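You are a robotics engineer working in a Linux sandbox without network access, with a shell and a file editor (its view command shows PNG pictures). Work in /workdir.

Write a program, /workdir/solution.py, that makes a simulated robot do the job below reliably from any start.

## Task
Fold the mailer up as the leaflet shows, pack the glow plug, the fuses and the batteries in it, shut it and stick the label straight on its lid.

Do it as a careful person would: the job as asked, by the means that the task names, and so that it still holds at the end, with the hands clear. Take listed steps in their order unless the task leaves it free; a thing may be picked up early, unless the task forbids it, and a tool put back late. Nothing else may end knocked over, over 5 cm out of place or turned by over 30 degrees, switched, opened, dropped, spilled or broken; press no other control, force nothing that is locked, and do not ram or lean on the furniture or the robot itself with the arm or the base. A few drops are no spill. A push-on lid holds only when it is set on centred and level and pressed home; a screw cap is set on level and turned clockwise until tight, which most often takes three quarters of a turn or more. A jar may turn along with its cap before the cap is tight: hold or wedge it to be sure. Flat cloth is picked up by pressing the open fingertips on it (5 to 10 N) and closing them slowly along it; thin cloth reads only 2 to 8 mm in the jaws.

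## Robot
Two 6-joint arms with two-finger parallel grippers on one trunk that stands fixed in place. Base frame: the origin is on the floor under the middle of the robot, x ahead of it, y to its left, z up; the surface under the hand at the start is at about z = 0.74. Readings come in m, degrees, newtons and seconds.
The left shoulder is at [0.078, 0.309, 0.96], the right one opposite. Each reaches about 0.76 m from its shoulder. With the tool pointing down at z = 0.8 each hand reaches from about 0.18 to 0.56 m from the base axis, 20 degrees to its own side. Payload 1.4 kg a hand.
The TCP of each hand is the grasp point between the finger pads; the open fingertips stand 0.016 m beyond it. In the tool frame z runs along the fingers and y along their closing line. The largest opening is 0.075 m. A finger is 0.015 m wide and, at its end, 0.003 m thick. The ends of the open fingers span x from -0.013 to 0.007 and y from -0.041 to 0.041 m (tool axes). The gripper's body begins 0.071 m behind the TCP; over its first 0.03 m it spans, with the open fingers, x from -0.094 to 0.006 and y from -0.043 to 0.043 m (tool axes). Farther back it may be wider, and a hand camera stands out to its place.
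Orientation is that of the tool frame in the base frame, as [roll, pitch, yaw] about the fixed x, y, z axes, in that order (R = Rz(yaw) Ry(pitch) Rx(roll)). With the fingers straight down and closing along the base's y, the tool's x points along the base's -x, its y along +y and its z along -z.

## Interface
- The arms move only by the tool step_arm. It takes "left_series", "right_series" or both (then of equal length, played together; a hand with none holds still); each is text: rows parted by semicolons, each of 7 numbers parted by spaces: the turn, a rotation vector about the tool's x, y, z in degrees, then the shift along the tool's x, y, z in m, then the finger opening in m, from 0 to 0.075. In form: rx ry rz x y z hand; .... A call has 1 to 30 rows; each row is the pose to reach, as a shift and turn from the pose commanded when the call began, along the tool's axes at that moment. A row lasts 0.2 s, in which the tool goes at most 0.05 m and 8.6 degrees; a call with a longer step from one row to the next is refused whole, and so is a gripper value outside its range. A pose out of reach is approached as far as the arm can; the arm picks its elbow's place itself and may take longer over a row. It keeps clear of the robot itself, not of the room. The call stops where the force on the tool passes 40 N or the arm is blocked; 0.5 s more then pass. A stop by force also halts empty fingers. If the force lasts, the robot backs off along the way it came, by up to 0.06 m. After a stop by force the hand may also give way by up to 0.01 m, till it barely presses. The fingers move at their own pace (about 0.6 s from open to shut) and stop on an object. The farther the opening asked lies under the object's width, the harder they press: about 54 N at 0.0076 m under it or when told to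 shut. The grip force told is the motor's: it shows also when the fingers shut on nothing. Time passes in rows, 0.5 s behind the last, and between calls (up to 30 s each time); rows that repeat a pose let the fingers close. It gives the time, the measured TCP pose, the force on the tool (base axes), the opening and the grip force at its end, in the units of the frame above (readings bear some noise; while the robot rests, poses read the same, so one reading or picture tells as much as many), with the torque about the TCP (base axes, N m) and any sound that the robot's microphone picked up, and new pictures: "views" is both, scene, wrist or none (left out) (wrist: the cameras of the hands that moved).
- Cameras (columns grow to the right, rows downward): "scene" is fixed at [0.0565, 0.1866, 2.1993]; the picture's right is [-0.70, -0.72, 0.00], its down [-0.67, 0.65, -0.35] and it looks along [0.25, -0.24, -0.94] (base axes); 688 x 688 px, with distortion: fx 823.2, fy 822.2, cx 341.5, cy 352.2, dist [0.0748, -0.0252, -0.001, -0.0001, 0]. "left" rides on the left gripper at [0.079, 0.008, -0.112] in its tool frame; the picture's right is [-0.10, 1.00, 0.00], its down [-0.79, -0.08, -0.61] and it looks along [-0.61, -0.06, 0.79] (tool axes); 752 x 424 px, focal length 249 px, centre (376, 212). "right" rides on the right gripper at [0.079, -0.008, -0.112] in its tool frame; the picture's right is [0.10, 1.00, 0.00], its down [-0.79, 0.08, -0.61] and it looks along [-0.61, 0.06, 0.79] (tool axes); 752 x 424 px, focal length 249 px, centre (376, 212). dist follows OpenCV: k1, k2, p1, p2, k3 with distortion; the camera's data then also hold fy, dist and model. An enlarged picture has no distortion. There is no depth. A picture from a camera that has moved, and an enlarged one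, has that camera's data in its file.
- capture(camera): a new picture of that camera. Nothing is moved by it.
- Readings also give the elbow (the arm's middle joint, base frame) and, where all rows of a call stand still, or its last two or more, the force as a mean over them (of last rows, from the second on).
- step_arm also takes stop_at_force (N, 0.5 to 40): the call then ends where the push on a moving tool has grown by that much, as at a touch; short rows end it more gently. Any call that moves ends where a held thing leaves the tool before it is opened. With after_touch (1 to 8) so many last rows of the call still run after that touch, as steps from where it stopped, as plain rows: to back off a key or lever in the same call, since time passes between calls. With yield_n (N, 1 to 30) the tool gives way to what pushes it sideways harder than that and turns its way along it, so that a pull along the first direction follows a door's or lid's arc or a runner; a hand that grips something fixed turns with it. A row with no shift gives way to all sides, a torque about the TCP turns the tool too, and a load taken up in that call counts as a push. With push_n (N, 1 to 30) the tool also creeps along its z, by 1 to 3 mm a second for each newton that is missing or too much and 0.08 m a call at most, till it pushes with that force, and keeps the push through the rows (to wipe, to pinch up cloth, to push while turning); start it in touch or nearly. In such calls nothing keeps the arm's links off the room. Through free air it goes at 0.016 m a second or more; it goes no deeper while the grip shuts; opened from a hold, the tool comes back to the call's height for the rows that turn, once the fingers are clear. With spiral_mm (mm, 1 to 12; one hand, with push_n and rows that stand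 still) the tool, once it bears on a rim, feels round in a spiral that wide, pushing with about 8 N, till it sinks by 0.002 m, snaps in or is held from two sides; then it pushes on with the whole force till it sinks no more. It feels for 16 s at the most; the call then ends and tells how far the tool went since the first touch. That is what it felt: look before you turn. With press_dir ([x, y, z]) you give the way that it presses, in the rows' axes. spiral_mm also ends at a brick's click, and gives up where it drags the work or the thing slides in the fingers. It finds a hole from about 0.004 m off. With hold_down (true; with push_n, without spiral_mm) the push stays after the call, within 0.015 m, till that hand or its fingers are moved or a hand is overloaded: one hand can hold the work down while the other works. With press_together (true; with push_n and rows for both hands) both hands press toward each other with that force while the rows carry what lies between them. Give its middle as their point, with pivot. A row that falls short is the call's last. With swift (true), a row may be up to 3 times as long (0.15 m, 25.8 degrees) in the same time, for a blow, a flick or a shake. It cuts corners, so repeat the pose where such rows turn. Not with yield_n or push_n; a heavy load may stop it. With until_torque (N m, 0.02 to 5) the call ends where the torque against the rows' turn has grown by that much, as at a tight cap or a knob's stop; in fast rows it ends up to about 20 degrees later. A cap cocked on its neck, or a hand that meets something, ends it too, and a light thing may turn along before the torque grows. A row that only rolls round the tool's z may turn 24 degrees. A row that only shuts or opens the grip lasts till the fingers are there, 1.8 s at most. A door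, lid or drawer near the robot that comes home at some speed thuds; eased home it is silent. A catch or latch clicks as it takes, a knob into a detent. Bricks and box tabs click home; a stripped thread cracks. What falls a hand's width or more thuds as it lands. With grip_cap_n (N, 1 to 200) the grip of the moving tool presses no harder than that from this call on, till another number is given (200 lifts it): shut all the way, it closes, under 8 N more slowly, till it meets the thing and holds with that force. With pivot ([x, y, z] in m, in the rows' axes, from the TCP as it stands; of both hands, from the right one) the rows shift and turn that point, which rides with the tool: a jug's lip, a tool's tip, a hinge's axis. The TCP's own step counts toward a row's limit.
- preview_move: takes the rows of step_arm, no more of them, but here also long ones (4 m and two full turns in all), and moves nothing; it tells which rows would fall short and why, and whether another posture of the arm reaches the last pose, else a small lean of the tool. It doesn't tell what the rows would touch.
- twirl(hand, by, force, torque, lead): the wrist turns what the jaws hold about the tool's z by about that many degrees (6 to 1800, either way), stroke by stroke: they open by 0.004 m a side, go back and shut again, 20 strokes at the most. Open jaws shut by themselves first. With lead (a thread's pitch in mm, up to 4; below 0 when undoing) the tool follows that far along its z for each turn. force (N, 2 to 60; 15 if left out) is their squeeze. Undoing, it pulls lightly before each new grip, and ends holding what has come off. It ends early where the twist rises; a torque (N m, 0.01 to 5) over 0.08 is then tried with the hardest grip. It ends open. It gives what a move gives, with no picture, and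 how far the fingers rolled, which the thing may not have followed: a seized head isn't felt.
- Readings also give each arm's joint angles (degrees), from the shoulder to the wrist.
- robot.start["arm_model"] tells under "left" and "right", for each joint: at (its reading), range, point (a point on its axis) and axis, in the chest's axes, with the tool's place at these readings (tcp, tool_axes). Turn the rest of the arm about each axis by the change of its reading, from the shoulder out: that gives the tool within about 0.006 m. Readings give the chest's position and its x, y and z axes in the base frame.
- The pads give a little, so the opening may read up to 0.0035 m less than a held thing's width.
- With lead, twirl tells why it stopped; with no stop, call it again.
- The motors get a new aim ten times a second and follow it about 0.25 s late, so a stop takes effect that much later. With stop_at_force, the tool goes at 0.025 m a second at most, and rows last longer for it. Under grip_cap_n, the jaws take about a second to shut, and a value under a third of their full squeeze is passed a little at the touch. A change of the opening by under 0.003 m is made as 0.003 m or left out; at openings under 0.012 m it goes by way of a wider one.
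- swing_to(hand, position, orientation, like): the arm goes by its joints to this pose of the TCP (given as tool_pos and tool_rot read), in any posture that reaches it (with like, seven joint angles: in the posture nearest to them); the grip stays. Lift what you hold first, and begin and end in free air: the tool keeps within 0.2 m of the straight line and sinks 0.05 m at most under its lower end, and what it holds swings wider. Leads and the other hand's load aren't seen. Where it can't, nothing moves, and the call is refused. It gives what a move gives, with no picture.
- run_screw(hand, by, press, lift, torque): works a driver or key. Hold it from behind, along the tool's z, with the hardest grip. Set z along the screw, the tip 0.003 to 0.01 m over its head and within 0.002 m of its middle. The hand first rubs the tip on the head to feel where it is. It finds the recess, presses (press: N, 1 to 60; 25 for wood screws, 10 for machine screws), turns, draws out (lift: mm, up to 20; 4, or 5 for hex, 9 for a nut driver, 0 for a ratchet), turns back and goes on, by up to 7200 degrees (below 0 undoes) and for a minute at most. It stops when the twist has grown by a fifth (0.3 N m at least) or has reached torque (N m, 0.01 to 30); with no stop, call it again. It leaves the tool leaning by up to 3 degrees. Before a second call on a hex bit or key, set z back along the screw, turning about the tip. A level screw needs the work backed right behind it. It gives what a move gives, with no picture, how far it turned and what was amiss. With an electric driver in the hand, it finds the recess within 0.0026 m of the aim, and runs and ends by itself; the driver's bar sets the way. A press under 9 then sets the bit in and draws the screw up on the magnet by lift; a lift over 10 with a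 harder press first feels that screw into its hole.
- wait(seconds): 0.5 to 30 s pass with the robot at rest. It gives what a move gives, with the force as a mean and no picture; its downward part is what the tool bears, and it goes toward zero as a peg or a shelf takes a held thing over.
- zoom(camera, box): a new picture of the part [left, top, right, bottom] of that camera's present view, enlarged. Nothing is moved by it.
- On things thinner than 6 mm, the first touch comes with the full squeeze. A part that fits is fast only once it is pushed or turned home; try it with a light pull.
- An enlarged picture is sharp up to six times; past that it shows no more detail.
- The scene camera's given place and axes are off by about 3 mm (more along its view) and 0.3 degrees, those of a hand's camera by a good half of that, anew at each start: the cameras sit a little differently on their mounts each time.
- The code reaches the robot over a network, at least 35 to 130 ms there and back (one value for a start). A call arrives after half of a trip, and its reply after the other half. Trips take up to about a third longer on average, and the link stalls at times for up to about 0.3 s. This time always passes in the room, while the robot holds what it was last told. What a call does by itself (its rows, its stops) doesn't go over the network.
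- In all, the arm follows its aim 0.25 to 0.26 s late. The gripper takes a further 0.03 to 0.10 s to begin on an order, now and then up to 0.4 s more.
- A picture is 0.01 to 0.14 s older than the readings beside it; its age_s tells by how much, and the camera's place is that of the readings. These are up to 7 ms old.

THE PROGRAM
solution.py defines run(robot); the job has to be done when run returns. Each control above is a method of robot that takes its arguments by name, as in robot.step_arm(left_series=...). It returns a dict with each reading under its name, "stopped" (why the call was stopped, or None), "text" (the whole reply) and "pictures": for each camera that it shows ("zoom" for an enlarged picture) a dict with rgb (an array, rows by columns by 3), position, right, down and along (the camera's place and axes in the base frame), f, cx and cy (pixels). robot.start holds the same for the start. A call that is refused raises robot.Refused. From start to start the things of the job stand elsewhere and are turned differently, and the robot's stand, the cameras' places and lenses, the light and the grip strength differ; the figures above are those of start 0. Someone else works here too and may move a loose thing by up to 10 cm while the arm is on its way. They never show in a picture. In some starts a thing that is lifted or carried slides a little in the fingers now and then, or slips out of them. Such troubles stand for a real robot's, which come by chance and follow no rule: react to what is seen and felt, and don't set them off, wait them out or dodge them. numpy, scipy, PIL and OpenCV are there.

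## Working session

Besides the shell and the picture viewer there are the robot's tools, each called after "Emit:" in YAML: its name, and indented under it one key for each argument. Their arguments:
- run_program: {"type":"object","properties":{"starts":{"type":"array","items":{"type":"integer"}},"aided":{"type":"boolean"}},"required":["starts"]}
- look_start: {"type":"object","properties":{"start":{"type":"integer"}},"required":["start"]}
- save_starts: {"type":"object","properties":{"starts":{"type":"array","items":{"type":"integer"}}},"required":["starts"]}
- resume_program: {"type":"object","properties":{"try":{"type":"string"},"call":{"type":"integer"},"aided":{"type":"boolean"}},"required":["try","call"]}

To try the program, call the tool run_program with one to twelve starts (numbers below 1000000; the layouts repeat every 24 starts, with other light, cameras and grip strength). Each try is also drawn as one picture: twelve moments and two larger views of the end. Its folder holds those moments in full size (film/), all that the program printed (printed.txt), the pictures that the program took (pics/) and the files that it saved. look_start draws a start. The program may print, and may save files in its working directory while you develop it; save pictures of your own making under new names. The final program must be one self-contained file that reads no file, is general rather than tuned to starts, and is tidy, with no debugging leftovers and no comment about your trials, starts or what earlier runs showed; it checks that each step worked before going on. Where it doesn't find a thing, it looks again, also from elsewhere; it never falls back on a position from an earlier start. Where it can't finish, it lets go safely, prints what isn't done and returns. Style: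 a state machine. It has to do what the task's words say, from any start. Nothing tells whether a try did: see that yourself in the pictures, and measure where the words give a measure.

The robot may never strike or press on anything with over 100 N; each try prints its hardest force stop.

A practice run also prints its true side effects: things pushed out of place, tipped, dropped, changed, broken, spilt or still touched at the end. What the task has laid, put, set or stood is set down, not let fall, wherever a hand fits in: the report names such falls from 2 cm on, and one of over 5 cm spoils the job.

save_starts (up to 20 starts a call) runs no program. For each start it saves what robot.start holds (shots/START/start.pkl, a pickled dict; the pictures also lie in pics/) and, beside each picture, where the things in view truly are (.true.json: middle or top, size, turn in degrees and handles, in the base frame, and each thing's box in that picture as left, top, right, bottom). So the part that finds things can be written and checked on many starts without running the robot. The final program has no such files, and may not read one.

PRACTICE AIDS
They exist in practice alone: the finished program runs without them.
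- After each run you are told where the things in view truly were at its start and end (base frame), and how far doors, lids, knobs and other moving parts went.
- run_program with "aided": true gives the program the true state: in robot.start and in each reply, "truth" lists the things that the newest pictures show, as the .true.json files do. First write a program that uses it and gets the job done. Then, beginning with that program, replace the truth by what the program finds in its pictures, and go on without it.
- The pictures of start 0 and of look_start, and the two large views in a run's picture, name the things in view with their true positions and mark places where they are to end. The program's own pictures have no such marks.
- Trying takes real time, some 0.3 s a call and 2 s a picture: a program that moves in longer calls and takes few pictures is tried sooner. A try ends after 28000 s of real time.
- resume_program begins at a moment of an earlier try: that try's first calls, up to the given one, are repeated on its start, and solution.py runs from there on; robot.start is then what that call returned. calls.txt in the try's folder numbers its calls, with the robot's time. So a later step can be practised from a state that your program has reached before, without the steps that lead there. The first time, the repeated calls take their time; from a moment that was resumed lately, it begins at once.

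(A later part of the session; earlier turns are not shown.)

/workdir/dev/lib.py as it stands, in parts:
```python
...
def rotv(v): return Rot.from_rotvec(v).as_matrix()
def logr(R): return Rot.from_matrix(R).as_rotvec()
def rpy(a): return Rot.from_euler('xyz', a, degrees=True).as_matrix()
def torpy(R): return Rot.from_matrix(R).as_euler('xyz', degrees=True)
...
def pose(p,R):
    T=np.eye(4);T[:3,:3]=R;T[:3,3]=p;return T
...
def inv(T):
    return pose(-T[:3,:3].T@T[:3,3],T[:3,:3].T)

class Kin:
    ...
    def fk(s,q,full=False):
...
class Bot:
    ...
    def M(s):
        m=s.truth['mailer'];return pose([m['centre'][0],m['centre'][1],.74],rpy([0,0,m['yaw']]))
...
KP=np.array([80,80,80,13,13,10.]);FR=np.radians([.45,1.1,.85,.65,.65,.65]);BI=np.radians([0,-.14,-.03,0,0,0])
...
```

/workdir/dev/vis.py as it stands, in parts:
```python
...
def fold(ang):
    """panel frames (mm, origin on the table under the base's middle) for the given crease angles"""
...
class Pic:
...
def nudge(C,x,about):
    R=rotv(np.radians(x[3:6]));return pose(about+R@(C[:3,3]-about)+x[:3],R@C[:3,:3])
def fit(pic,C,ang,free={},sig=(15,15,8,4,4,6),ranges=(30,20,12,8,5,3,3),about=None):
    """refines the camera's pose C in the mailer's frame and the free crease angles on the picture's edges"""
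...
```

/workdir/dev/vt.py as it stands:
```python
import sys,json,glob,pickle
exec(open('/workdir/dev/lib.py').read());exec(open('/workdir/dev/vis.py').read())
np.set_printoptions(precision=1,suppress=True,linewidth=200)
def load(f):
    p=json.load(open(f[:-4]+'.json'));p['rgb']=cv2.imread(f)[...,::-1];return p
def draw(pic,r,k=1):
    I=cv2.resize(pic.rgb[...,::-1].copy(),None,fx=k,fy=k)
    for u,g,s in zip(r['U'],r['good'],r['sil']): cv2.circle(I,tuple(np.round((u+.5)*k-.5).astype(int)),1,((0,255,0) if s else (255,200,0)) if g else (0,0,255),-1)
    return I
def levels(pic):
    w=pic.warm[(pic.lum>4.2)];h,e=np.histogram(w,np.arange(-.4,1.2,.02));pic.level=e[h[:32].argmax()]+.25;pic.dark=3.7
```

```bash
cd /workdir; for s in 20 44 68; do echo == $s; cat runs/016_start$s/log.txt | sed 's/array//'; done
```

```text
== 20
hold 7.7 [27.6 26.8 -5.2] [ 0.5  4.2 26.5] [0.0] (([0., 0.]), 169.0)
down 9.2 [  38.5 -118.8    0. ] [ 1.3 -1.4  3.7] [0.0] (([0., 0.]), 169.0)
push 10.9 [  36.5 -107.1    0.5] [ 3.1 -9.5  4.5] [-0.0] (([0., 0.]), 169.0)
28 12.6 [  36.4 -104.    16.8] [  0.1 -10.5  -4.4] [14.1] (([0., 0.]), 169.0)
52 13.8 [ 38.7 -75.5  32.8] [-1.  -0.7 -1.7] [5.2] (([0., 0.]), 169.0)
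off 15.0 [  29.8 -121.6   43.7] [-4.3 -0.2 -0.8] [5.2] (([0., 0.]), 169.0)
low 16.6 [  38.5 -127.3    4.4] [3.5 0.4 1.2] [5.2] (([0., 0.]), 169.0)
under 18.3 [  34.6 -109.     8.6] [-3.1 -7.2 -1.6] [7.5] (([0., 0.]), 169.0)
60 20.7 [  35.  -105.6   19.9] [ 0.5 -6.7 -3.7] [19.2] (([0., 0.]), 169.0)
   back 22.4 [  34.4 -110.3    2.5] [ 0.9 -4.2  7.5] [4.5] (([0., 0.]), 169.0)
90 25.0 [  34.2 -101.9   24.4] [  0.5 -10.7  -2.4] [24.3] (([0., 0.]), 169.0)
   back 26.7 [  34.4 -109.    12.5] [ 0.2 -3.6  1.3] [13.7] (([0., 0.]), 169.0)
105 29.1 [  34.9 -100.6   24.4] [  4.4 -12.4   0.8] [25.8] (([0., 0.]), 169.0)
   back 30.8 [  34.1 -106.5   19.9] [-1.  -4.4  0.6] [21.0] (([0., 0.]), 169.0)
120 33.2 [  35.  -100.1   22.9] [  5.1 -14.4   1.9] [25.2] (([0., 0.]), 169.0)
   back 34.9 [  34.5 -104.1   24.5] [-1.3 -4.8  0.2] [25.9] (([0., 0.]), 169.0)
135 37.3 [ 35.2 -98.9  22.4] [  5.6 -17.8   4.9] [25.2] (([0., 0.]), 169.0)
   back 39.0 [  35.1 -101.8   27.5] [ 0.8 -5.7  0.2] [29.1] (([0., 0.]), 169.0)
150 41.4 [  35.3 -100.7   13.8] [  3.6 -18.7   5.2] [16.7] (([0., 0.]), 169.0)
   back 43.1 [  34.5 -101.2   27.4] [-5.4 -7.9 -1.2] [27.9] (([-0.,  1.]), 169.0)
wait 51.7 [  34.7 -100.8   27.8] [-4.3 -8.2 -1.4] [28.4] (([-0.,  1.]), 169.0)
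== 44
hold 7.4 [27.6 26.8 -4.3] [ 1.2  3.7 26. ] [0.0] (([0., 0.]), 169.0)
down 8.8 [  36.5 -118.2   -1. ] [-0.7 -1.3  3.9] [0.0] (([0., 0.]), 169.0)
push 10.4 [  37.  -107.2   -0.6] [ 4.  -9.9  3. ] [-0.0] (([0., 0.]), 169.0)
28 12.0 [  36.8 -103.4   16.3] [ -1.1 -10.7  -3.8] [14.7] (([0., 0.]), 169.0)
52 13.2 [ 37.2 -97.8  29.9] [ -0.4 -10.1  -0.4] [27.9] (([0., 0.]), 169.0)
off 14.5 [  34.3 -117.9   41.4] [-4.6  0.3  0.1] [7.6] (([0., 0.]), 169.0)
low 16.3 [  33.9 -126.9    5. ] [3.6 0.5 0.5] [7.6] (([0., 0.]), 169.0)
under 18.0 [  34.6 -108.2    7.8] [-2.2 -7.  -1.2] [8.7] (([0., 0.]), 169.0)
60 20.4 [  34.5 -103.8   22.1] [-0.2 -6.9 -3.4] [24.0] (([0., 0.]), 169.0)
   back 22.0 [  33.8 -110.     2.9] [ 2.  -2.7  5.9] [7.1] (([0., 0.]), 169.0)
90 24.6 [ 33.8 -99.6  27.1] [  1.9 -10.6  -1.2] [29.9] (([0., 0.]), 169.0)
   back 26.2 [  33.8 -107.6   14.7] [ 1.1 -3.9  1.2] [18.3] (([0., 0.]), 169.0)
105 28.6 [ 34.3 -98.6  25.7] [  2.  -12.8   2. ] [30.2] (([0., 0.]), 169.0)
   back 30.2 [  33.6 -104.9   20.9] [-0.6 -3.8  0.4] [24.8] (([0., 0.]), 169.0)
120 32.6 [ 34.4 -97.1  26.3] [  4.1 -14.8   4.1] [31.5] (([0., 0.]), 169.0)
   back 34.2 [  34.1 -101.5   27. ] [ 0.1 -3.5  0.3] [31.4] (([0., 0.]), 169.0)
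135 36.7 [ 34.6 -96.   25.9] [  5.7 -17.4   5.9] [31.9] (([0., 0.]), 169.0)
   back 38.3 [ 34.3 -99.6  28.7] [-1.5 -5.7  0.2] [33.4] (([0., 0.]), 169.0)
150 40.7 [ 34.8 -98.2  19.7] [  5.4 -18.8   7.4] [25.9] (([0., 0.]), 169.0)
   back 42.3 [ 33.8 -97.8  30.8] [-5.1 -6.4 -0.6] [35.1] (([-0.,  1.]), 169.0)
wait 50.9 [ 34.  -97.2  31.7] [-5.2 -7.7  0.5] [35.9] (([-0.,  1.]), 169.0)
== 68
hold 9.6 [27.  28.  -4.3] [ 0.5  3.5 26.9] [0.0] (([0., 0.]), 169.0)
down 11.1 [  36.8 -117.8    1.1] [ 0.4 -0.5  3.9] [0.0] (([0., 0.]), 169.0)
push 12.7 [  36.7 -107.6    1.5] [ 4.  -9.9  4.4] [-0.0] (([0., 0.]), 169.0)
28 14.5 [  36.7 -104.8   17.7] [ -0.3 -10.5  -4.6] [13.7] (([0., 0.]), 169.0)
52 15.9 [ 39.1 -52.5  40.4] [ 0.8 -0.  -1.5] [2.2] (([0., 0.]), 169.0)
off 17.0 [  35.5 -119.7   46.3] [-3.3 -0.4 -1.7] [2.2] (([0., 0.]), 169.0)
low 18.4 [  38.3 -127.2    4.8] [5.4 0.6 0.5] [2.2] (([0., 0.]), 169.0)
under 20.1 [  35.5 -109.8    8.9] [-3.3 -6.3 -1.7] [3.9] (([0., 0.]), 169.0)
60 22.7 [ 35.6 -79.2  30.6] [ 0.3 -0.9 -1.9] [3.9] (([0., 0.]), 169.0)
   back 24.4 [ 37.7 -95.1   6.2] [ 1.3 -0.8  5.8] [-0.0] (([0., 0.]), 169.0)
90 27.3 [ 36.3 -52.8  39.3] [ 1.  -0.4 -1.5] [2.1] (([0., 0.]), 169.0)
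   back 29.0 [ 35.1 -89.4  19. ] [-0.2 -0.   1. ] [2.1] (([0., 0.]), 169.0)
105 31.4 [ 35.8 -41.6  39.8] [ 2.7 -0.8 -0.8] [2.1] (([0., 0.]), 169.0)
   back 33.0 [ 35.2 -84.7  28.1] [-0.   0.2  2.4] [2.1] (([0., 0.]), 169.0)
120 35.5 [ 35.3 -32.1  39.3] [ 3.3 -0.6  1.2] [2.1] (([0., 0.]), 169.0)
   back 37.2 [ 33.5 -78.   32.7] [-0.7  0.2  1.2] [2.1] (([0., 0.]), 169.0)
135 39.6 [ 35.  -22.   34.8] [ 3.2 -0.4  1. ] [2.1] (([0., 0.]), 169.0)
   back 41.3 [ 37.  -68.   36.1] [-0.7  0.3  0.4] [2.1] (([0., 0.]), 169.0)
150 43.8 [ 34.2 -14.6  26.9] [ 3.3 -1.1  1.2] [2.1] (([0., 0.]), 169.0)
   back 45.4 [ 35.3 -58.   39.5] [-3.8  0.2 -1.9] [2.1] (([0., 0.]), 169.0)
wait 54.0 [ 35.8 -58.   40.1] [-3.1  0.8 -0.9] [2.1] (([0., 0.]), 169.0)
```

```bash
cd /workdir && cat > dev/t2.py <<'E'
exec(open('/workdir/dev/vt.py').read())
import os
out={}
for st,M0 in((188,(430,29,169)),(197,(384,-30,-87))):
    D,am,ch,t0,t1=pickle.load(open(f'runs/016_start{st}/cal.pkl','rb'));M=pose([M0[0],M0[1],740],rpy([0,0,M0[2]]));R=[]
    for h,tag,p,last,sg,F,cmd in D:
        pic=Pic(p);levels(pic);T=pose(np.array(last[h+'_tool_pos'])*1000,rpy(last[h+'_tool_rot']))
        best=None
        for Mx in [M]+[M@pose([dx,dy,0],np.eye(3)) for dx,dy in((20,0),(-20,0),(0,20),(0,-20))]:
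            C=inv(Mx)@pic.T;r=fit(pic,C,{},about=(inv(Mx)@T)[:3,3])
            if r and(best is None or r['good'].sum()>best['good'].sum()): best=r
            if best and best['good'].sum()>.5*len(best['good']): break
        r=best;Tm=r['C']@inv(pic.T)@T;M=T@inv(Tm);y=torpy(M[:3,:3])[2];M=pose([M[0,3],M[1,3],740],rpy([0,0,y]))
        R.append(dict(h=h,tag=tag,T=T,Tm=Tm,q=np.radians(np.array(last[h+'_joint angles'])[Kin.IDX]),sg=sg,F=F,f=np.array(last[h+'_contact_force']),m=np.array(last[h+'_moment']),good=r['good'].sum(),n=len(r['good']),sd=r['sd'],cmd=cmd,cam=inv(T)@pic.T))
        if tag!='free':
            c=cmd.copy();c[:3,3]*=1000;print(st,h[0],tag,'lag',np.round(np.linalg.norm(c[:3,3]-T[:3,3])),np.round(np.degrees(np.linalg.norm(logr(c[:3,:3]@T[:3,:3].T)))),R[-1]['f'],'ztip',(Tm@[0,0,16,1])[2].round(1),(T@[0,0,16,1])[2].round(1)-740,R[-1]['good'])
    out[st]=(R,am,ch)
pickle.dump(out,open('dev/cal.pkl','wb'))
E
python3 dev/t2.py | head -70
```

```text
188 l 5N lag 32.0 3.0 [-1.6 -0.1  9.8] ztip 5.1 7.2000000000000455 204
188 l 25N lag 104.0 13.0 [ 0.7 -1.4 28.7] ztip 4.5 0.20000000000004547 200
188 l side lag 82.0 6.0 [ 0.4  3.4 27.8] ztip 4.7 3.2000000000000455 199
188 l side lag 132.0 21.0 [  1.3 -10.6  28.6] ztip 4.6 -3.8999999999999773 199
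188 l 5N lag 43.0 2.0 [ 5.4  0.7 15.1] ztip 13.9 15.899999999999977 235
188 l 25N lag 103.0 8.0 [ 2.4 -0.2 31.4] ztip 12.5 4.399999999999977 232
188 l side lag 93.0 4.0 [-1.4  5.6 32.5] ztip 11.1 6.399999999999977 227
188 l side lag 0.0 0.0 [-1.3  0.3  6. ] ztip 11.1 14.299999999999955 230
188 l 5N lag 46.0 5.0 [-4.   2.5 25.9] ztip 17.6 19.799999999999955 281
188 l 25N lag 0.0 0.0 [-2.4  1.3 10.5] ztip 17.1 22.600000000000023 289
188 l side lag 0.0 0.0 [-2.7  1.4  9.5] ztip 16.1 21.600000000000023 295
188 l side lag 0.0 0.0 [-1.7  0.8  9.9] ztip 16.6 22.100000000000023 307
188 r 5N lag 29.0 1.0 [-1.5 -1.7 10.3] ztip 6.5 3.8999999999999773 162
188 r 25N lag 91.0 8.0 [ 1.2 -0.1 29.9] ztip 6.3 -1.7000000000000455 163
188 r side lag 78.0 5.0 [-5.3 -3.2 29.2] ztip 6.2 1.2999999999999545 163
188 r side lag 0.0 0.0 [1.4 0.8 5.5] ztip 6.0 3.8999999999999773 161
188 r 5N lag 32.0 1.0 [ 1.2  0.1 15.2] ztip 11.2 7.600000000000023 208
188 r 25N lag 96.0 10.0 [ 0.8  2.9 31.6] ztip 9.7 -1.3999999999999773 206
188 r side lag 0.0 0.0 [-0.1  0.8  7.3] ztip 9.5 6.399999999999977 204
188 r side lag 71.0 2.0 [-7.6 -4.7 32.3] ztip 9.5 0.20000000000004547 207
188 r 5N lag 43.0 3.0 [-5.  -5.4 20.4] ztip 20.1 12.899999999999977 281
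188 r 25N lag 0.0 0.0 [-0.5 -1.1  8.6] ztip 18.9 12.700000000000045 304
188 r side lag 0.0 0.0 [-3.2 -2.4  7.1] ztip 19.4 13.5 305
188 r side lag 0.0 0.0 [-1.2 -0.7  8.8] ztip 18.8 12.799999999999955 306
197 l 5N lag 51.0 7.0 [-2.8  1.7 14.5] ztip 15.6 14.600000000000023 284
197 l 25N lag 155.0 25.0 [-4.7 -0.6 31.6] ztip 14.2 2.2999999999999545 285
197 l side lag 0.0 0.0 [-2.3  1.4  8.2] ztip 13.5 14.100000000000023 294
197 l side lag 0.0 0.0 [-3.9  0.4  9.1] ztip 14.2 14.399999999999977 286
197 l 5N lag 42.0 2.0 [-3.1  0.1 15.2] ztip 16.7 14.700000000000045 290
197 l 25N lag 99.0 6.0 [-1.2 -1.9 33.6] ztip 16.9 6.2000000000000455 291
197 l side lag 0.0 0.0 [ 1.1 -1.6  7.4] ztip 16.6 16.100000000000023 288
197 l side lag 103.0 11.0 [-9.3  0.6 32.7] ztip 16.6 10.600000000000023 291
197 l 5N lag 49.0 6.0 [-3.9  2.6 17.7] ztip 25.7 26.200000000000045 261
197 l 25N lag 0.0 0.0 [0.8 0.4 5.6] ztip 25.6 28.200000000000045 267
197 l side lag 0.0 0.0 [1.6 2.  6.6] ztip 25.5 28.700000000000045 266
197 l side lag 125.0 20.0 [-7.6 -0.5 34.1] ztip 25.1 18.0 260
197 r 5N lag 38.0 4.0 [-1.3 -1.7 13.7] ztip 7.8 5.7999999999999545 293
197 r 25N lag 123.0 18.0 [-0.5 -2.1 32.6] ztip 6.6 -4.399999999999977 290
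197 r side lag 0.0 0.0 [-1.  -2.   7.5] ztip 6.8 5.7999999999999545 292
197 r side lag 89.0 10.0 [ -2.6 -10.7  32.6] ztip 6.8 -2.0 295
197 r 5N lag 31.0 1.0 [-1.4  2.9 14.5] ztip 7.9 5.899999999999977 175
197 r 25N lag 89.0 8.0 [-2.   2.3 30.5] ztip 7.5 -2.5 179
197 r side lag 0.0 0.0 [0.3 0.8 5.7] ztip 7.4 6.399999999999977 176
197 r side lag 85.0 2.0 [-10.9   3.1  30. ] ztip 7.4 1.6000000000000227 172
197 r 5N lag 47.0 3.0 [ 0.7 -3.6 17.8] ztip 25.0 21.700000000000045 251
197 r 25N lag 0.0 0.0 [1.8 0.1 7.7] ztip 24.5 22.700000000000045 253
197 r side lag 0.0 0.0 [1.8 0.4 7.6] ztip 24.0 22.399999999999977 252
197 r side lag 0.0 0.0 [2.9 1.  7. ] ztip 24.1 22.5 252
```

```bash
cd /workdir && cat > dev/t3.py <<'E'
exec(open('/workdir/dev/vt.py').read())
from scipy.optimize import least_squares
np.set_printoptions(precision=2)
out=pickle.load(open('dev/cal.pkl','rb'))
for st,(R,am,ch) in out.items():
    K={h:Kin(am[h],np.array(ch)) for h in('left','right')}
    # segments with a constant mailer pose
    seg=0;prev='free'
    for r in R:
        if r['tag']=='free' and prev!='free': seg+=1
        prev=r['tag'];r['seg']=seg
        X,J,P=K[r['h']].fk(r['q'],True);r['J']=J;r['tau']=J.T@np.r_[r['f'],r['m']]
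        # gravity torque from point masses
        A=J[3:].T;ms=[(1.5,(P[1]+P[2])/2,1),(1.0,(P[2]+P[3])/2,2),(.4,P[4],3),(.9,X[:3,3]+X[:3,:3]@[-.04,0,-.1],5)]
        r['g']=np.array([sum(A[j]@np.cross(c-P[j],[0,0,-9.81*m]) for m,c,k in ms if k>=j) for j in range(6)])
        r['X']=X
    Rf=[r for r in R if r['good']>100 and r['tag'] in('free','5N','25N')]
    ns=seg+1;M0={188:(430,29,169),197:(384,-30,-87)}[st]
    def model(x,r,use):
        k=0 if r['h']=='left' else 1
        dq=np.radians(x[k*6:k*6+6]+use[0]*x[12:18]*(r['tau'])+use[1]*x[18:24]*r['g']+use[2]*x[24:30]*np.tanh(3*(r['g']+r['tau']*(r['tag']!='free'))))
        T=K[r['h']].fk(r['q']+dq);T=T@inv(r['X'])@pose(r['T'][:3,3]/1000,r['T'][:3,:3]);T[:3,3]*=1000
        c=x[30+6*k:36+6*k]*use[3];return T@pose(c[:3],rotv(np.radians(c[3:])))
    def res(x,use):
        o=[]
        for r in Rf:
            m=x[42+3*r['seg']:45+3*r['seg']]*(1 if r['seg'] else .05);M=pose([M0[0]+m[0],M0[1]+m[1],740],rpy([0,0,M0[2]+m[2]]))
            A=M@r['Tm'];B=model(x,r,use);o+=[*(A[:3,3]-B[:3,3]),*(3*np.degrees(logr(A[:3,:3]@B[:3,:3].T)))]
        return np.r_[o,x[:42]*.1,x[42:]*.01]
    for use in[(0,0,0,0),(1,0,0,0),(1,0,0,1),(1,1,0,1),(1,1,1,1)]:
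        s=least_squares(res,np.zeros(42+3*ns),args=(use,),loss='soft_l1',max_nfev=15);e=s.fun[:6*len(Rf)].reshape(-1,6)/[1,1,1,3,3,3]
        print(st,use,'rms',np.sqrt((e**2).mean(0)),'med',np.median(abs(e),0))
        if use[3]:
            x=s.x;print('   off',x[:6],x[6:12]);print('   c',x[12:18],'g',x[18:24],'bl',x[24:30]);print('   tool',x[30:36],x[36:42])
E
python3 dev/t3.py
```

```text
188 (0, 0, 0, 0) rms [4.01 3.21 2.99 0.32 0.32 0.38] med [1.21 1.73 1.12 0.18 0.18 0.28]
188 (1, 0, 0, 0) rms [7.07 5.   2.58 0.26 0.28 0.75] med [1.74 2.88 1.28 0.19 0.14 0.34]
188 (1, 0, 0, 1) rms [6.23 4.1  2.06 0.26 0.29 0.75] med [1.73 2.31 1.05 0.17 0.15 0.36]
   off [ 0.38  1.17 -1.44  2.21  3.15 -0.38] [ 2.68 -1.92  3.72 -3.14 -0.56  0.32]
   c [ 0.15  0.08 -0.06 -0.04  0.04  0.73] g [ 0. -0. -0. -0. -0. -0.] bl [-0.  0.  0. -0.  0. -0.]
   tool [-2.81 -0.97  0.49 -0.06  0.1   1.13] [ 0.02 -0.13 -4.82 -0.01 -0.27  0.47]
188 (1, 1, 0, 1) rms [7.48 5.8  2.4  0.55 0.75 0.67] med [1.67 2.89 1.38 0.39 0.44 0.41]
   off [ 0.17  1.14 -1.38  0.51  2.71 -0.67] [ 3.17 -1.4   1.65 -0.68 -0.56  0.96]
   c [ 0.13  0.07 -0.02  0.01  0.07  0.3 ] g [ 0.   -0.03  0.11  0.67  0.48  0.01] bl [ 0. -0. -0.  0. -0. -0.]
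   tool [-0.86 -0.16  0.08 -0.84  0.92  0.79] [ 0.75  0.18 -0.25 -0.38 -1.65  0.83]
188 (1, 1, 1, 1) rms [7.23 5.63 2.35 0.58 0.76 0.68] med [1.69 3.21 1.2  0.42 0.46 0.42]
   off [ 0.17  1.1  -1.48  0.39  2.6  -0.67] [ 3.16 -1.43  1.55 -0.77 -0.59  0.95]
   c [ 0.05  0.08 -0.14  0.19 -0.11  0.27] g [ 0.   -0.01  0.    0.54  0.34  0.01] bl [ 0.2  -0.2   0.75  0.02  0.44  0.16]
   tool [-0.86 -0.17  0.09 -0.87  0.96  0.81] [ 0.75  0.2  -0.24 -0.44 -1.69  0.81]
197 (0, 0, 0, 0) rms [1.83 2.19 2.58 0.34 0.35 0.27] med [0.94 1.1  0.81 0.16 0.14 0.12]
197 (1, 0, 0, 0) rms [1.84 2.14 1.2  0.23 0.26 0.27] med [1.01 1.01 0.59 0.14 0.14 0.13]
197 (1, 0, 0, 1) rms [1.52 1.69 1.08 0.23 0.25 0.27] med [0.77 0.88 0.52 0.15 0.14 0.12]
   off [1.01 0.36 0.08 0.07 3.   1.57] [ 0.29  0.67 -0.67  0.39 -0.28 -0.1 ]
   c [ 0.12  0.12 -0.1   0.04  0.38 -0.03] g [-0. -0.  0.  0.  0. -0.] bl [-0.  0. -0.  0.  0.  0.]
   tool [ 1.94 -0.06 -4.06  0.04 -0.15 -0.34] [ 2.96 -1.32 -3.04  0.04 -0.14 -1.65]
197 (1, 1, 0, 1) rms [1.54 1.7  1.03 0.22 0.24 0.27] med [0.82 0.98 0.46 0.12 0.13 0.11]
   off [ 0.99 -0.3  -0.16  0.17  3.    1.36] [ 0.18  0.05 -0.92  0.5  -0.28 -0.23]
   c [ 0.12  0.13 -0.12  0.04  0.38  0.03] g [-0.    0.05  0.03  0.42  0.23  3.56] bl [ 0.  0.  0. -0. -0. -0.]
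   tool [ 1.92 -0.01 -2.43  0.07 -0.1  -0.55] [ 2.92 -1.3  -1.55  0.01 -0.12 -1.5 ]
197 (1, 1, 1, 1) rms [1.15 1.58 0.68 0.17 0.16 0.28] med [0.66 0.88 0.34 0.1  0.1  0.13]
   off [ 1.   -0.69  0.02 -0.16  2.99  1.18] [ 0.22 -0.52 -0.72  0.3  -0.27 -1.14]
   c [ 0.12  0.08 -0.14  0.05  0.43  0.08] g [0.   0.05 0.02 0.2  0.1  4.36] bl [ 0.06  0.35  0.2   0.25 -0.04 -0.12]
   tool [ 1.78 -0.37 -3.2   0.06 -0.12 -0.67] [ 3.15 -0.3  -1.22  0.03 -0.12 -0.57]
```

```bash
cd /workdir && cat > dev/t4.py <<'E'
exec(open('/workdir/dev/vt.py').read())
out=pickle.load(open('dev/cal.pkl','rb'))
for st,(R,am,ch) in out.items():
    K={h:Kin(am[h],np.array(ch)) for h in('left','right')}
    for r in R:
        if r['tag'] in('free','5N'): 
            keep=r;continue
        X,J,P=K[r['h']].fk(r['q'],True);F=r['F'];w=np.r_[F,np.cross(X[:3,2]*.016,F)]
        stop=np.linalg.norm(r['cmd'][:3,3]*1000-r['T'][:3,3])<1
        if r['tag']=='25N': was=False
        if not was: print('S' if stop else ' ',np.degrees(J.T@w/KP),np.degrees(r['q']).round())
        was=was or stop
E
python3 dev/t4.py; grep -i -m3 block runs/016_start197/calls.txt; head -3 runs/016_start197/calls.txt | cut -c1-200
cat > dev/t5.py <<'E'
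exec(open('/workdir/dev/vt.py').read())
for s in range(24):
    S=pickle.load(open(f'shots/{s}/start.pkl','rb'));T=json.load(open(glob.glob(f'shots/{s}/pics/*scene*.true.json')[0]));T=T.get('things',T) if isinstance(T,dict) else T
    m=[t for t in T if t['name']=='mailer'][0];M=pose([m['centre'][0]*1000,m['centre'][1]*1000,740],rpy([0,0,m['yaw']]));o=[]
    for h in('left','right'):
        pic=Pic(S['pictures'][h]);levels(pic);Tt=pose(np.array(S[h+'_tool_pos'])*1000,rpy(S[h+'_tool_rot']))
        r=fit(pic,inv(M)@pic.T,{},about=(inv(M)@Tt)[:3,3])
        if r and r['good'].sum()>200: E=inv(Tt)@M@r['C']@inv(pic.T)@Tt;o.append(f"{h[0]} {E[:3,3]} {np.degrees(logr(E[:3,:3]))}")
    print(s,*o)
E
python3 dev/t5.py
```

```text
  [ 0.   7.9  4.1  0.8  3.9 -0.6] [35. 53. 79. 40. 90. 55.]
  [ 1.9  7.2  2.8 -4.6 -0.8  1.2] [36. 53. 79. 40. 90. 55.]
  [-1.9  8.6  5.3  5.7  8.8 -2.4] [35. 54. 79. 41. 90. 55.]
  [ 0.   7.8  3.5 -4.6  7.2 -1.9] [31. 65. 59. 56. 72. 12.]
  [ 2.1  7.2  2.6 -8.6  1.9 -0. ] [32. 64. 58. 56. 72. 13.]
S [-2.1  8.4  4.5  0.1 12.2 -3.7] [31. 64. 58. 57. 73. 13.]
S [ 0.   7.7  4.6  6.8  6.9 -2.5] [ 31.  40. 103.  13.  73.  23.]
  [ 0.   7.8  3.6 -4.2  3.3  0.2] [36. 63. 60. 58. 91. 46.]
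  [ -0.1   6.6   1.7 -12.8   3.    1.7] [36. 63. 59. 58. 91. 47.]
S [ 0.1  9.1  5.6  5.   3.6 -1.4] [36. 63. 59. 59. 91. 47.]
  [ 0.   7.7  3.9 -0.8  2.  -0.5] [37. 54. 77. 41. 88. 16.]
S [-0.9  9.   6.   8.3  4.2 -1.7] [37. 54. 76. 41. 88. 16.]
S [ 0.   8.   4.9  8.5  3.2 -1.8] [ 35.  41. 102.  12.  89.  43.]
  [ 0.   8.1  5.  11.8 -0.5 -1.4] [ 40.  40. 110.  -2. 100.  40.]
S [ 2.7  8.4  5.6 13.9 -7.  -0.1] [ 40.  39. 110.  -3. 101.  39.]
  [ 0.   7.5  3.1 -7.5  5.3 -2.3] [ 34.  69.  50.  67.  70. -22.]
S [ 0.8  8.8  5.   1.6  4.2 -1.2] [ 34.  68.  50.  68.  69. -22.]
S [ 0.   7.7  3.7 -1.2 13.6 -3.5] [26. 56. 77. 39. 55. 32.]
  [ 0.   7.9  4.5  5.7  0.4 -0. ] [40. 46. 95. 18. 87. -6.]
S [-1.7  9.   6.4 13.1  4.6 -1.2] [40. 45. 95. 18. 87. -6.]
  [ 0.   7.8  3.6 -4.  -1.6 -0.5] [ 42.  63.  61.  57.  85. -45.]
S [ 2.1  8.6  4.9  1.9 -7.   1.6] [ 42.  62.  61.  58.  85. -44.]
S [ 0.   7.6  3.2 -7.   9.9 -3.1] [29. 69. 50. 66. 60.  1.]
1 1.4 s step_arm
2 3.4 s step_arm
3 5.5 s step_arm
0 l [ -3.1 -15.6  -0. ] [ 4.   4.2 -2.5] r [-1.5  0.4  0.4] [ 0.8 -0.5  2.2]
1 l [-11.3  -5.2  -0.2] [ 3.2 -0.7 -2.5] r [-3.5 -6.  -1.4] [3.7 0.3 1.1]
2 l [ 0.2 -3.4  1.2] [ 0.6 -1.6 -3. ] r [-4.1 -5.3 -0.9] [3.  1.  0.5]
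3 l [-0.9 -2.3  2.8] [ 0.6 -0.2  2.4] r [-3.  -5.3  6.2] [ 0.4  2.3 -1.4]
4 l [-7.1 -4.   3. ] [1.3 1.9 2.9] r [-1.   2.  -1.5] [-0.1 -0.8  0.6]
5 l [-3.1  1.6 -1.9] [-2.8 -0.3 -0.6] r [ 0.   1.5 -2.5] [ 0.2  0.1 -1.2]
6 l [ 0.7 -3.1  2.7] [ 1.9 -0.8 -3. ] r [ 0.3 -2.1 -3.4] [1.8 1.7 1.8]
7 l [-0.4  1.4 -2.2] [0.1 0.8 2.4] r [-0.9 -8.2 -1.3] [ 2.6  2.7 -1. ]
8 l [ 3.2  0.6 -2.8] [0.1 1.6 0.9] r [ 0.8 -1.6 -3.4] [ 0.8  1.2 -2.5]
9 l [-1.6 -1.1 -1.9] [ 0.7 -0.9  3.5] r [ 3.5  3.5 -3. ] [ 1.3  2.2 -0.9]
10 l [-2.3 -1.2 -3.8] [-0.7 -0.2  4.2] r [ -3.7 -10.9   0.3] [ 2.3  3.2 -0.6]
11 l [-0.  -4.9 -0.2] [ 0.1  5.5 -0.3] r [ 0.5 -0.2  2.3] [0.5 0.1 3.8]
12 l [-2.6 -0.9  0.1] [-2.7 -1.6  1. ] r [ 5.4  2.3 -1.9] [ 0.1 -2.7  1.3]
13 l [ 3.4 -1.4 -4.1] [-1.3 -1.3 -0.9] r [-4.8 -1.3  4.1] [ 1.2 -0.4  1.8]
14 l [ 1.9 -2.7 -0.9] [ 2.1 -2.5  4.3] r [ 1.3 -0.6 -2.4] [ 1.7 -2.3 -2.7]
15 l [-2.6  3.6  0.4] [0.9 2.7 2. ] r [ 2.7  1.7 -5.2] [ 0.2 -1.5  0.6]
16 l [-5.7 -0.8  4.9] [ 0.7  1.3 -2.5] r [ 1.9 12.5 -0.7] [-1.4 -0.4  2.7]
17 l [-4.4 -6.3  1.4] [ 1.  -0.2  1.2] r [-3.5  0.3  0.6] [ 1.8 -2.3 -2.5]
18 l [-0.2 -0.2  1.6] [-1.4  0.7 -1.6] r [-4.4 -8.   2. ] [ 5.  -0.6 -2.7]
19 l [-0.4  0.2 -2.7] [-1.7 -0.9  2. ] r [0.4 3.  0.9] [ 0.6 -1.9 -0.7]
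20 l [-2.3  4.   1. ] [-3.   1.1  2.3] r [2.7 5.4 0.4] [-1.2 -0.9  1.6]
21 l [-1.9  2.1 -0.8] [-0.5  0.3  0.8] r [ 4.7 10.9 -0.1] [-1.9 -1.3  2.3]
22 l [ 3.9  1.2 -1.8] [-1.1 -3.  -3. ] r [ 0.4 -6.9 -0.5] [ 0.8  0.5 -1.9]
23 l [-0.5 -3.6 -0.2] [-0.1 -2.8  2.9] r [-2.  -7.1 -2.5] [2.5 1.3 3.2]
```

```bash
cd /workdir
cat > dev/t6.py <<'E'
exec(open('/workdir/dev/vt.py').read())
M=pose([430,29,740],rpy([0,0,169]));I=[]
for st,angs in((44,(14.7,27.9,7.6,35.9)),(20,(14.1,5.2,5.2,28.4))):
  for f,a in zip(sorted(glob.glob(f'runs/016_start{st}/pics/*left.png'))[1:],angs):
    pic=Pic(load(f));levels(pic);C=inv(M)@pic.T
    tl=np.array([[-.10,1,0],[-.79,-.08,-.61],[-.61,-.06,.79]])@np.array([-79,-8,128]);tcp=C[:3,3]+C[:3,:3]@tl
    C=nudge(C,np.array([0,-7,0,-3,-1.2,-2.2]),tcp)
    r=fit(pic,C,{'front':a-4},{'front':15},about=tcp,ranges=(12,8,5,3,3),sig=(4,4,4,1,1,1));t=inv(fold(r['ang'])['front'])@r['C']@np.r_[tl,1]
    print(a,round(r['ang']['front'],1),r['x'],r['sd'],'tip in panel frame',t[:3]);I.append(draw(pic,r))
cv2.imwrite('dev/a.png',np.vstack([np.hstack(I[:2]),np.hstack(I[2:4])]))
E
python3 dev/t6.py
```

```text
14.7 12.0 [-0.6 -3.7 -2.5 -0.8 -0.3 -0.2  1.3] [0.4 0.6 1.4 0.4 0.2 0.2 2.2] tip in panel frame [  36.  -116.2    0.9]
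27.9 27.1 [ 0.7 -4.5 -1.  -0.9 -0.3  0.   3.2] [0.5 0.6 1.5 0.4 0.2 0.2 1.3] tip in panel frame [  38.2 -116.8    1.1]
7.6 6.0 [ 1.5  4.6 -2.6 -0.9 -0.3 -0.4  2.4] [0.5 0.9 0.7 0.1 0.1 0.1 0.8] tip in panel frame [  35.4 -129.7   -6.1]
35.9 34.7 [-0.  -1.  -3.5 -1.  -0.   0.   2.8] [0.5 0.9 0.9 0.1 0.1 0.2 0.9] tip in panel frame [  34.1 -112.9   -5.5]
14.1 12.3 [-0.6 -3.8 -1.8 -0.8 -0.2  0.2  2.2] [0.5 0.7 1.4 0.4 0.2 0.2 1.9] tip in panel frame [  35.3 -117.2    1.5]
5.2 1.2 [-1.2  0.5 -0.8 -0.1  0.   0.3  0. ] [ 0.8  2.3  2.4  0.8  0.7  0.5 15. ] tip in panel frame [ 37.2 -82.4  31.1]
5.2 3.3 [-0.2  4.4 -3.4 -0.1 -0.3 -0.3  2.1] [0.5 0.9 0.7 0.1 0.1 0.1 0.9] tip in panel frame [  37.3 -130.3   -4.1]
28.4 27.3 [-2.4 -1.8 -3.9 -0.8 -0.  -0.1  2.9] [0.5 1.  1.  0.2 0.2 0.2 1.2] tip in panel frame [  31.7 -115.1   -4.1]
```

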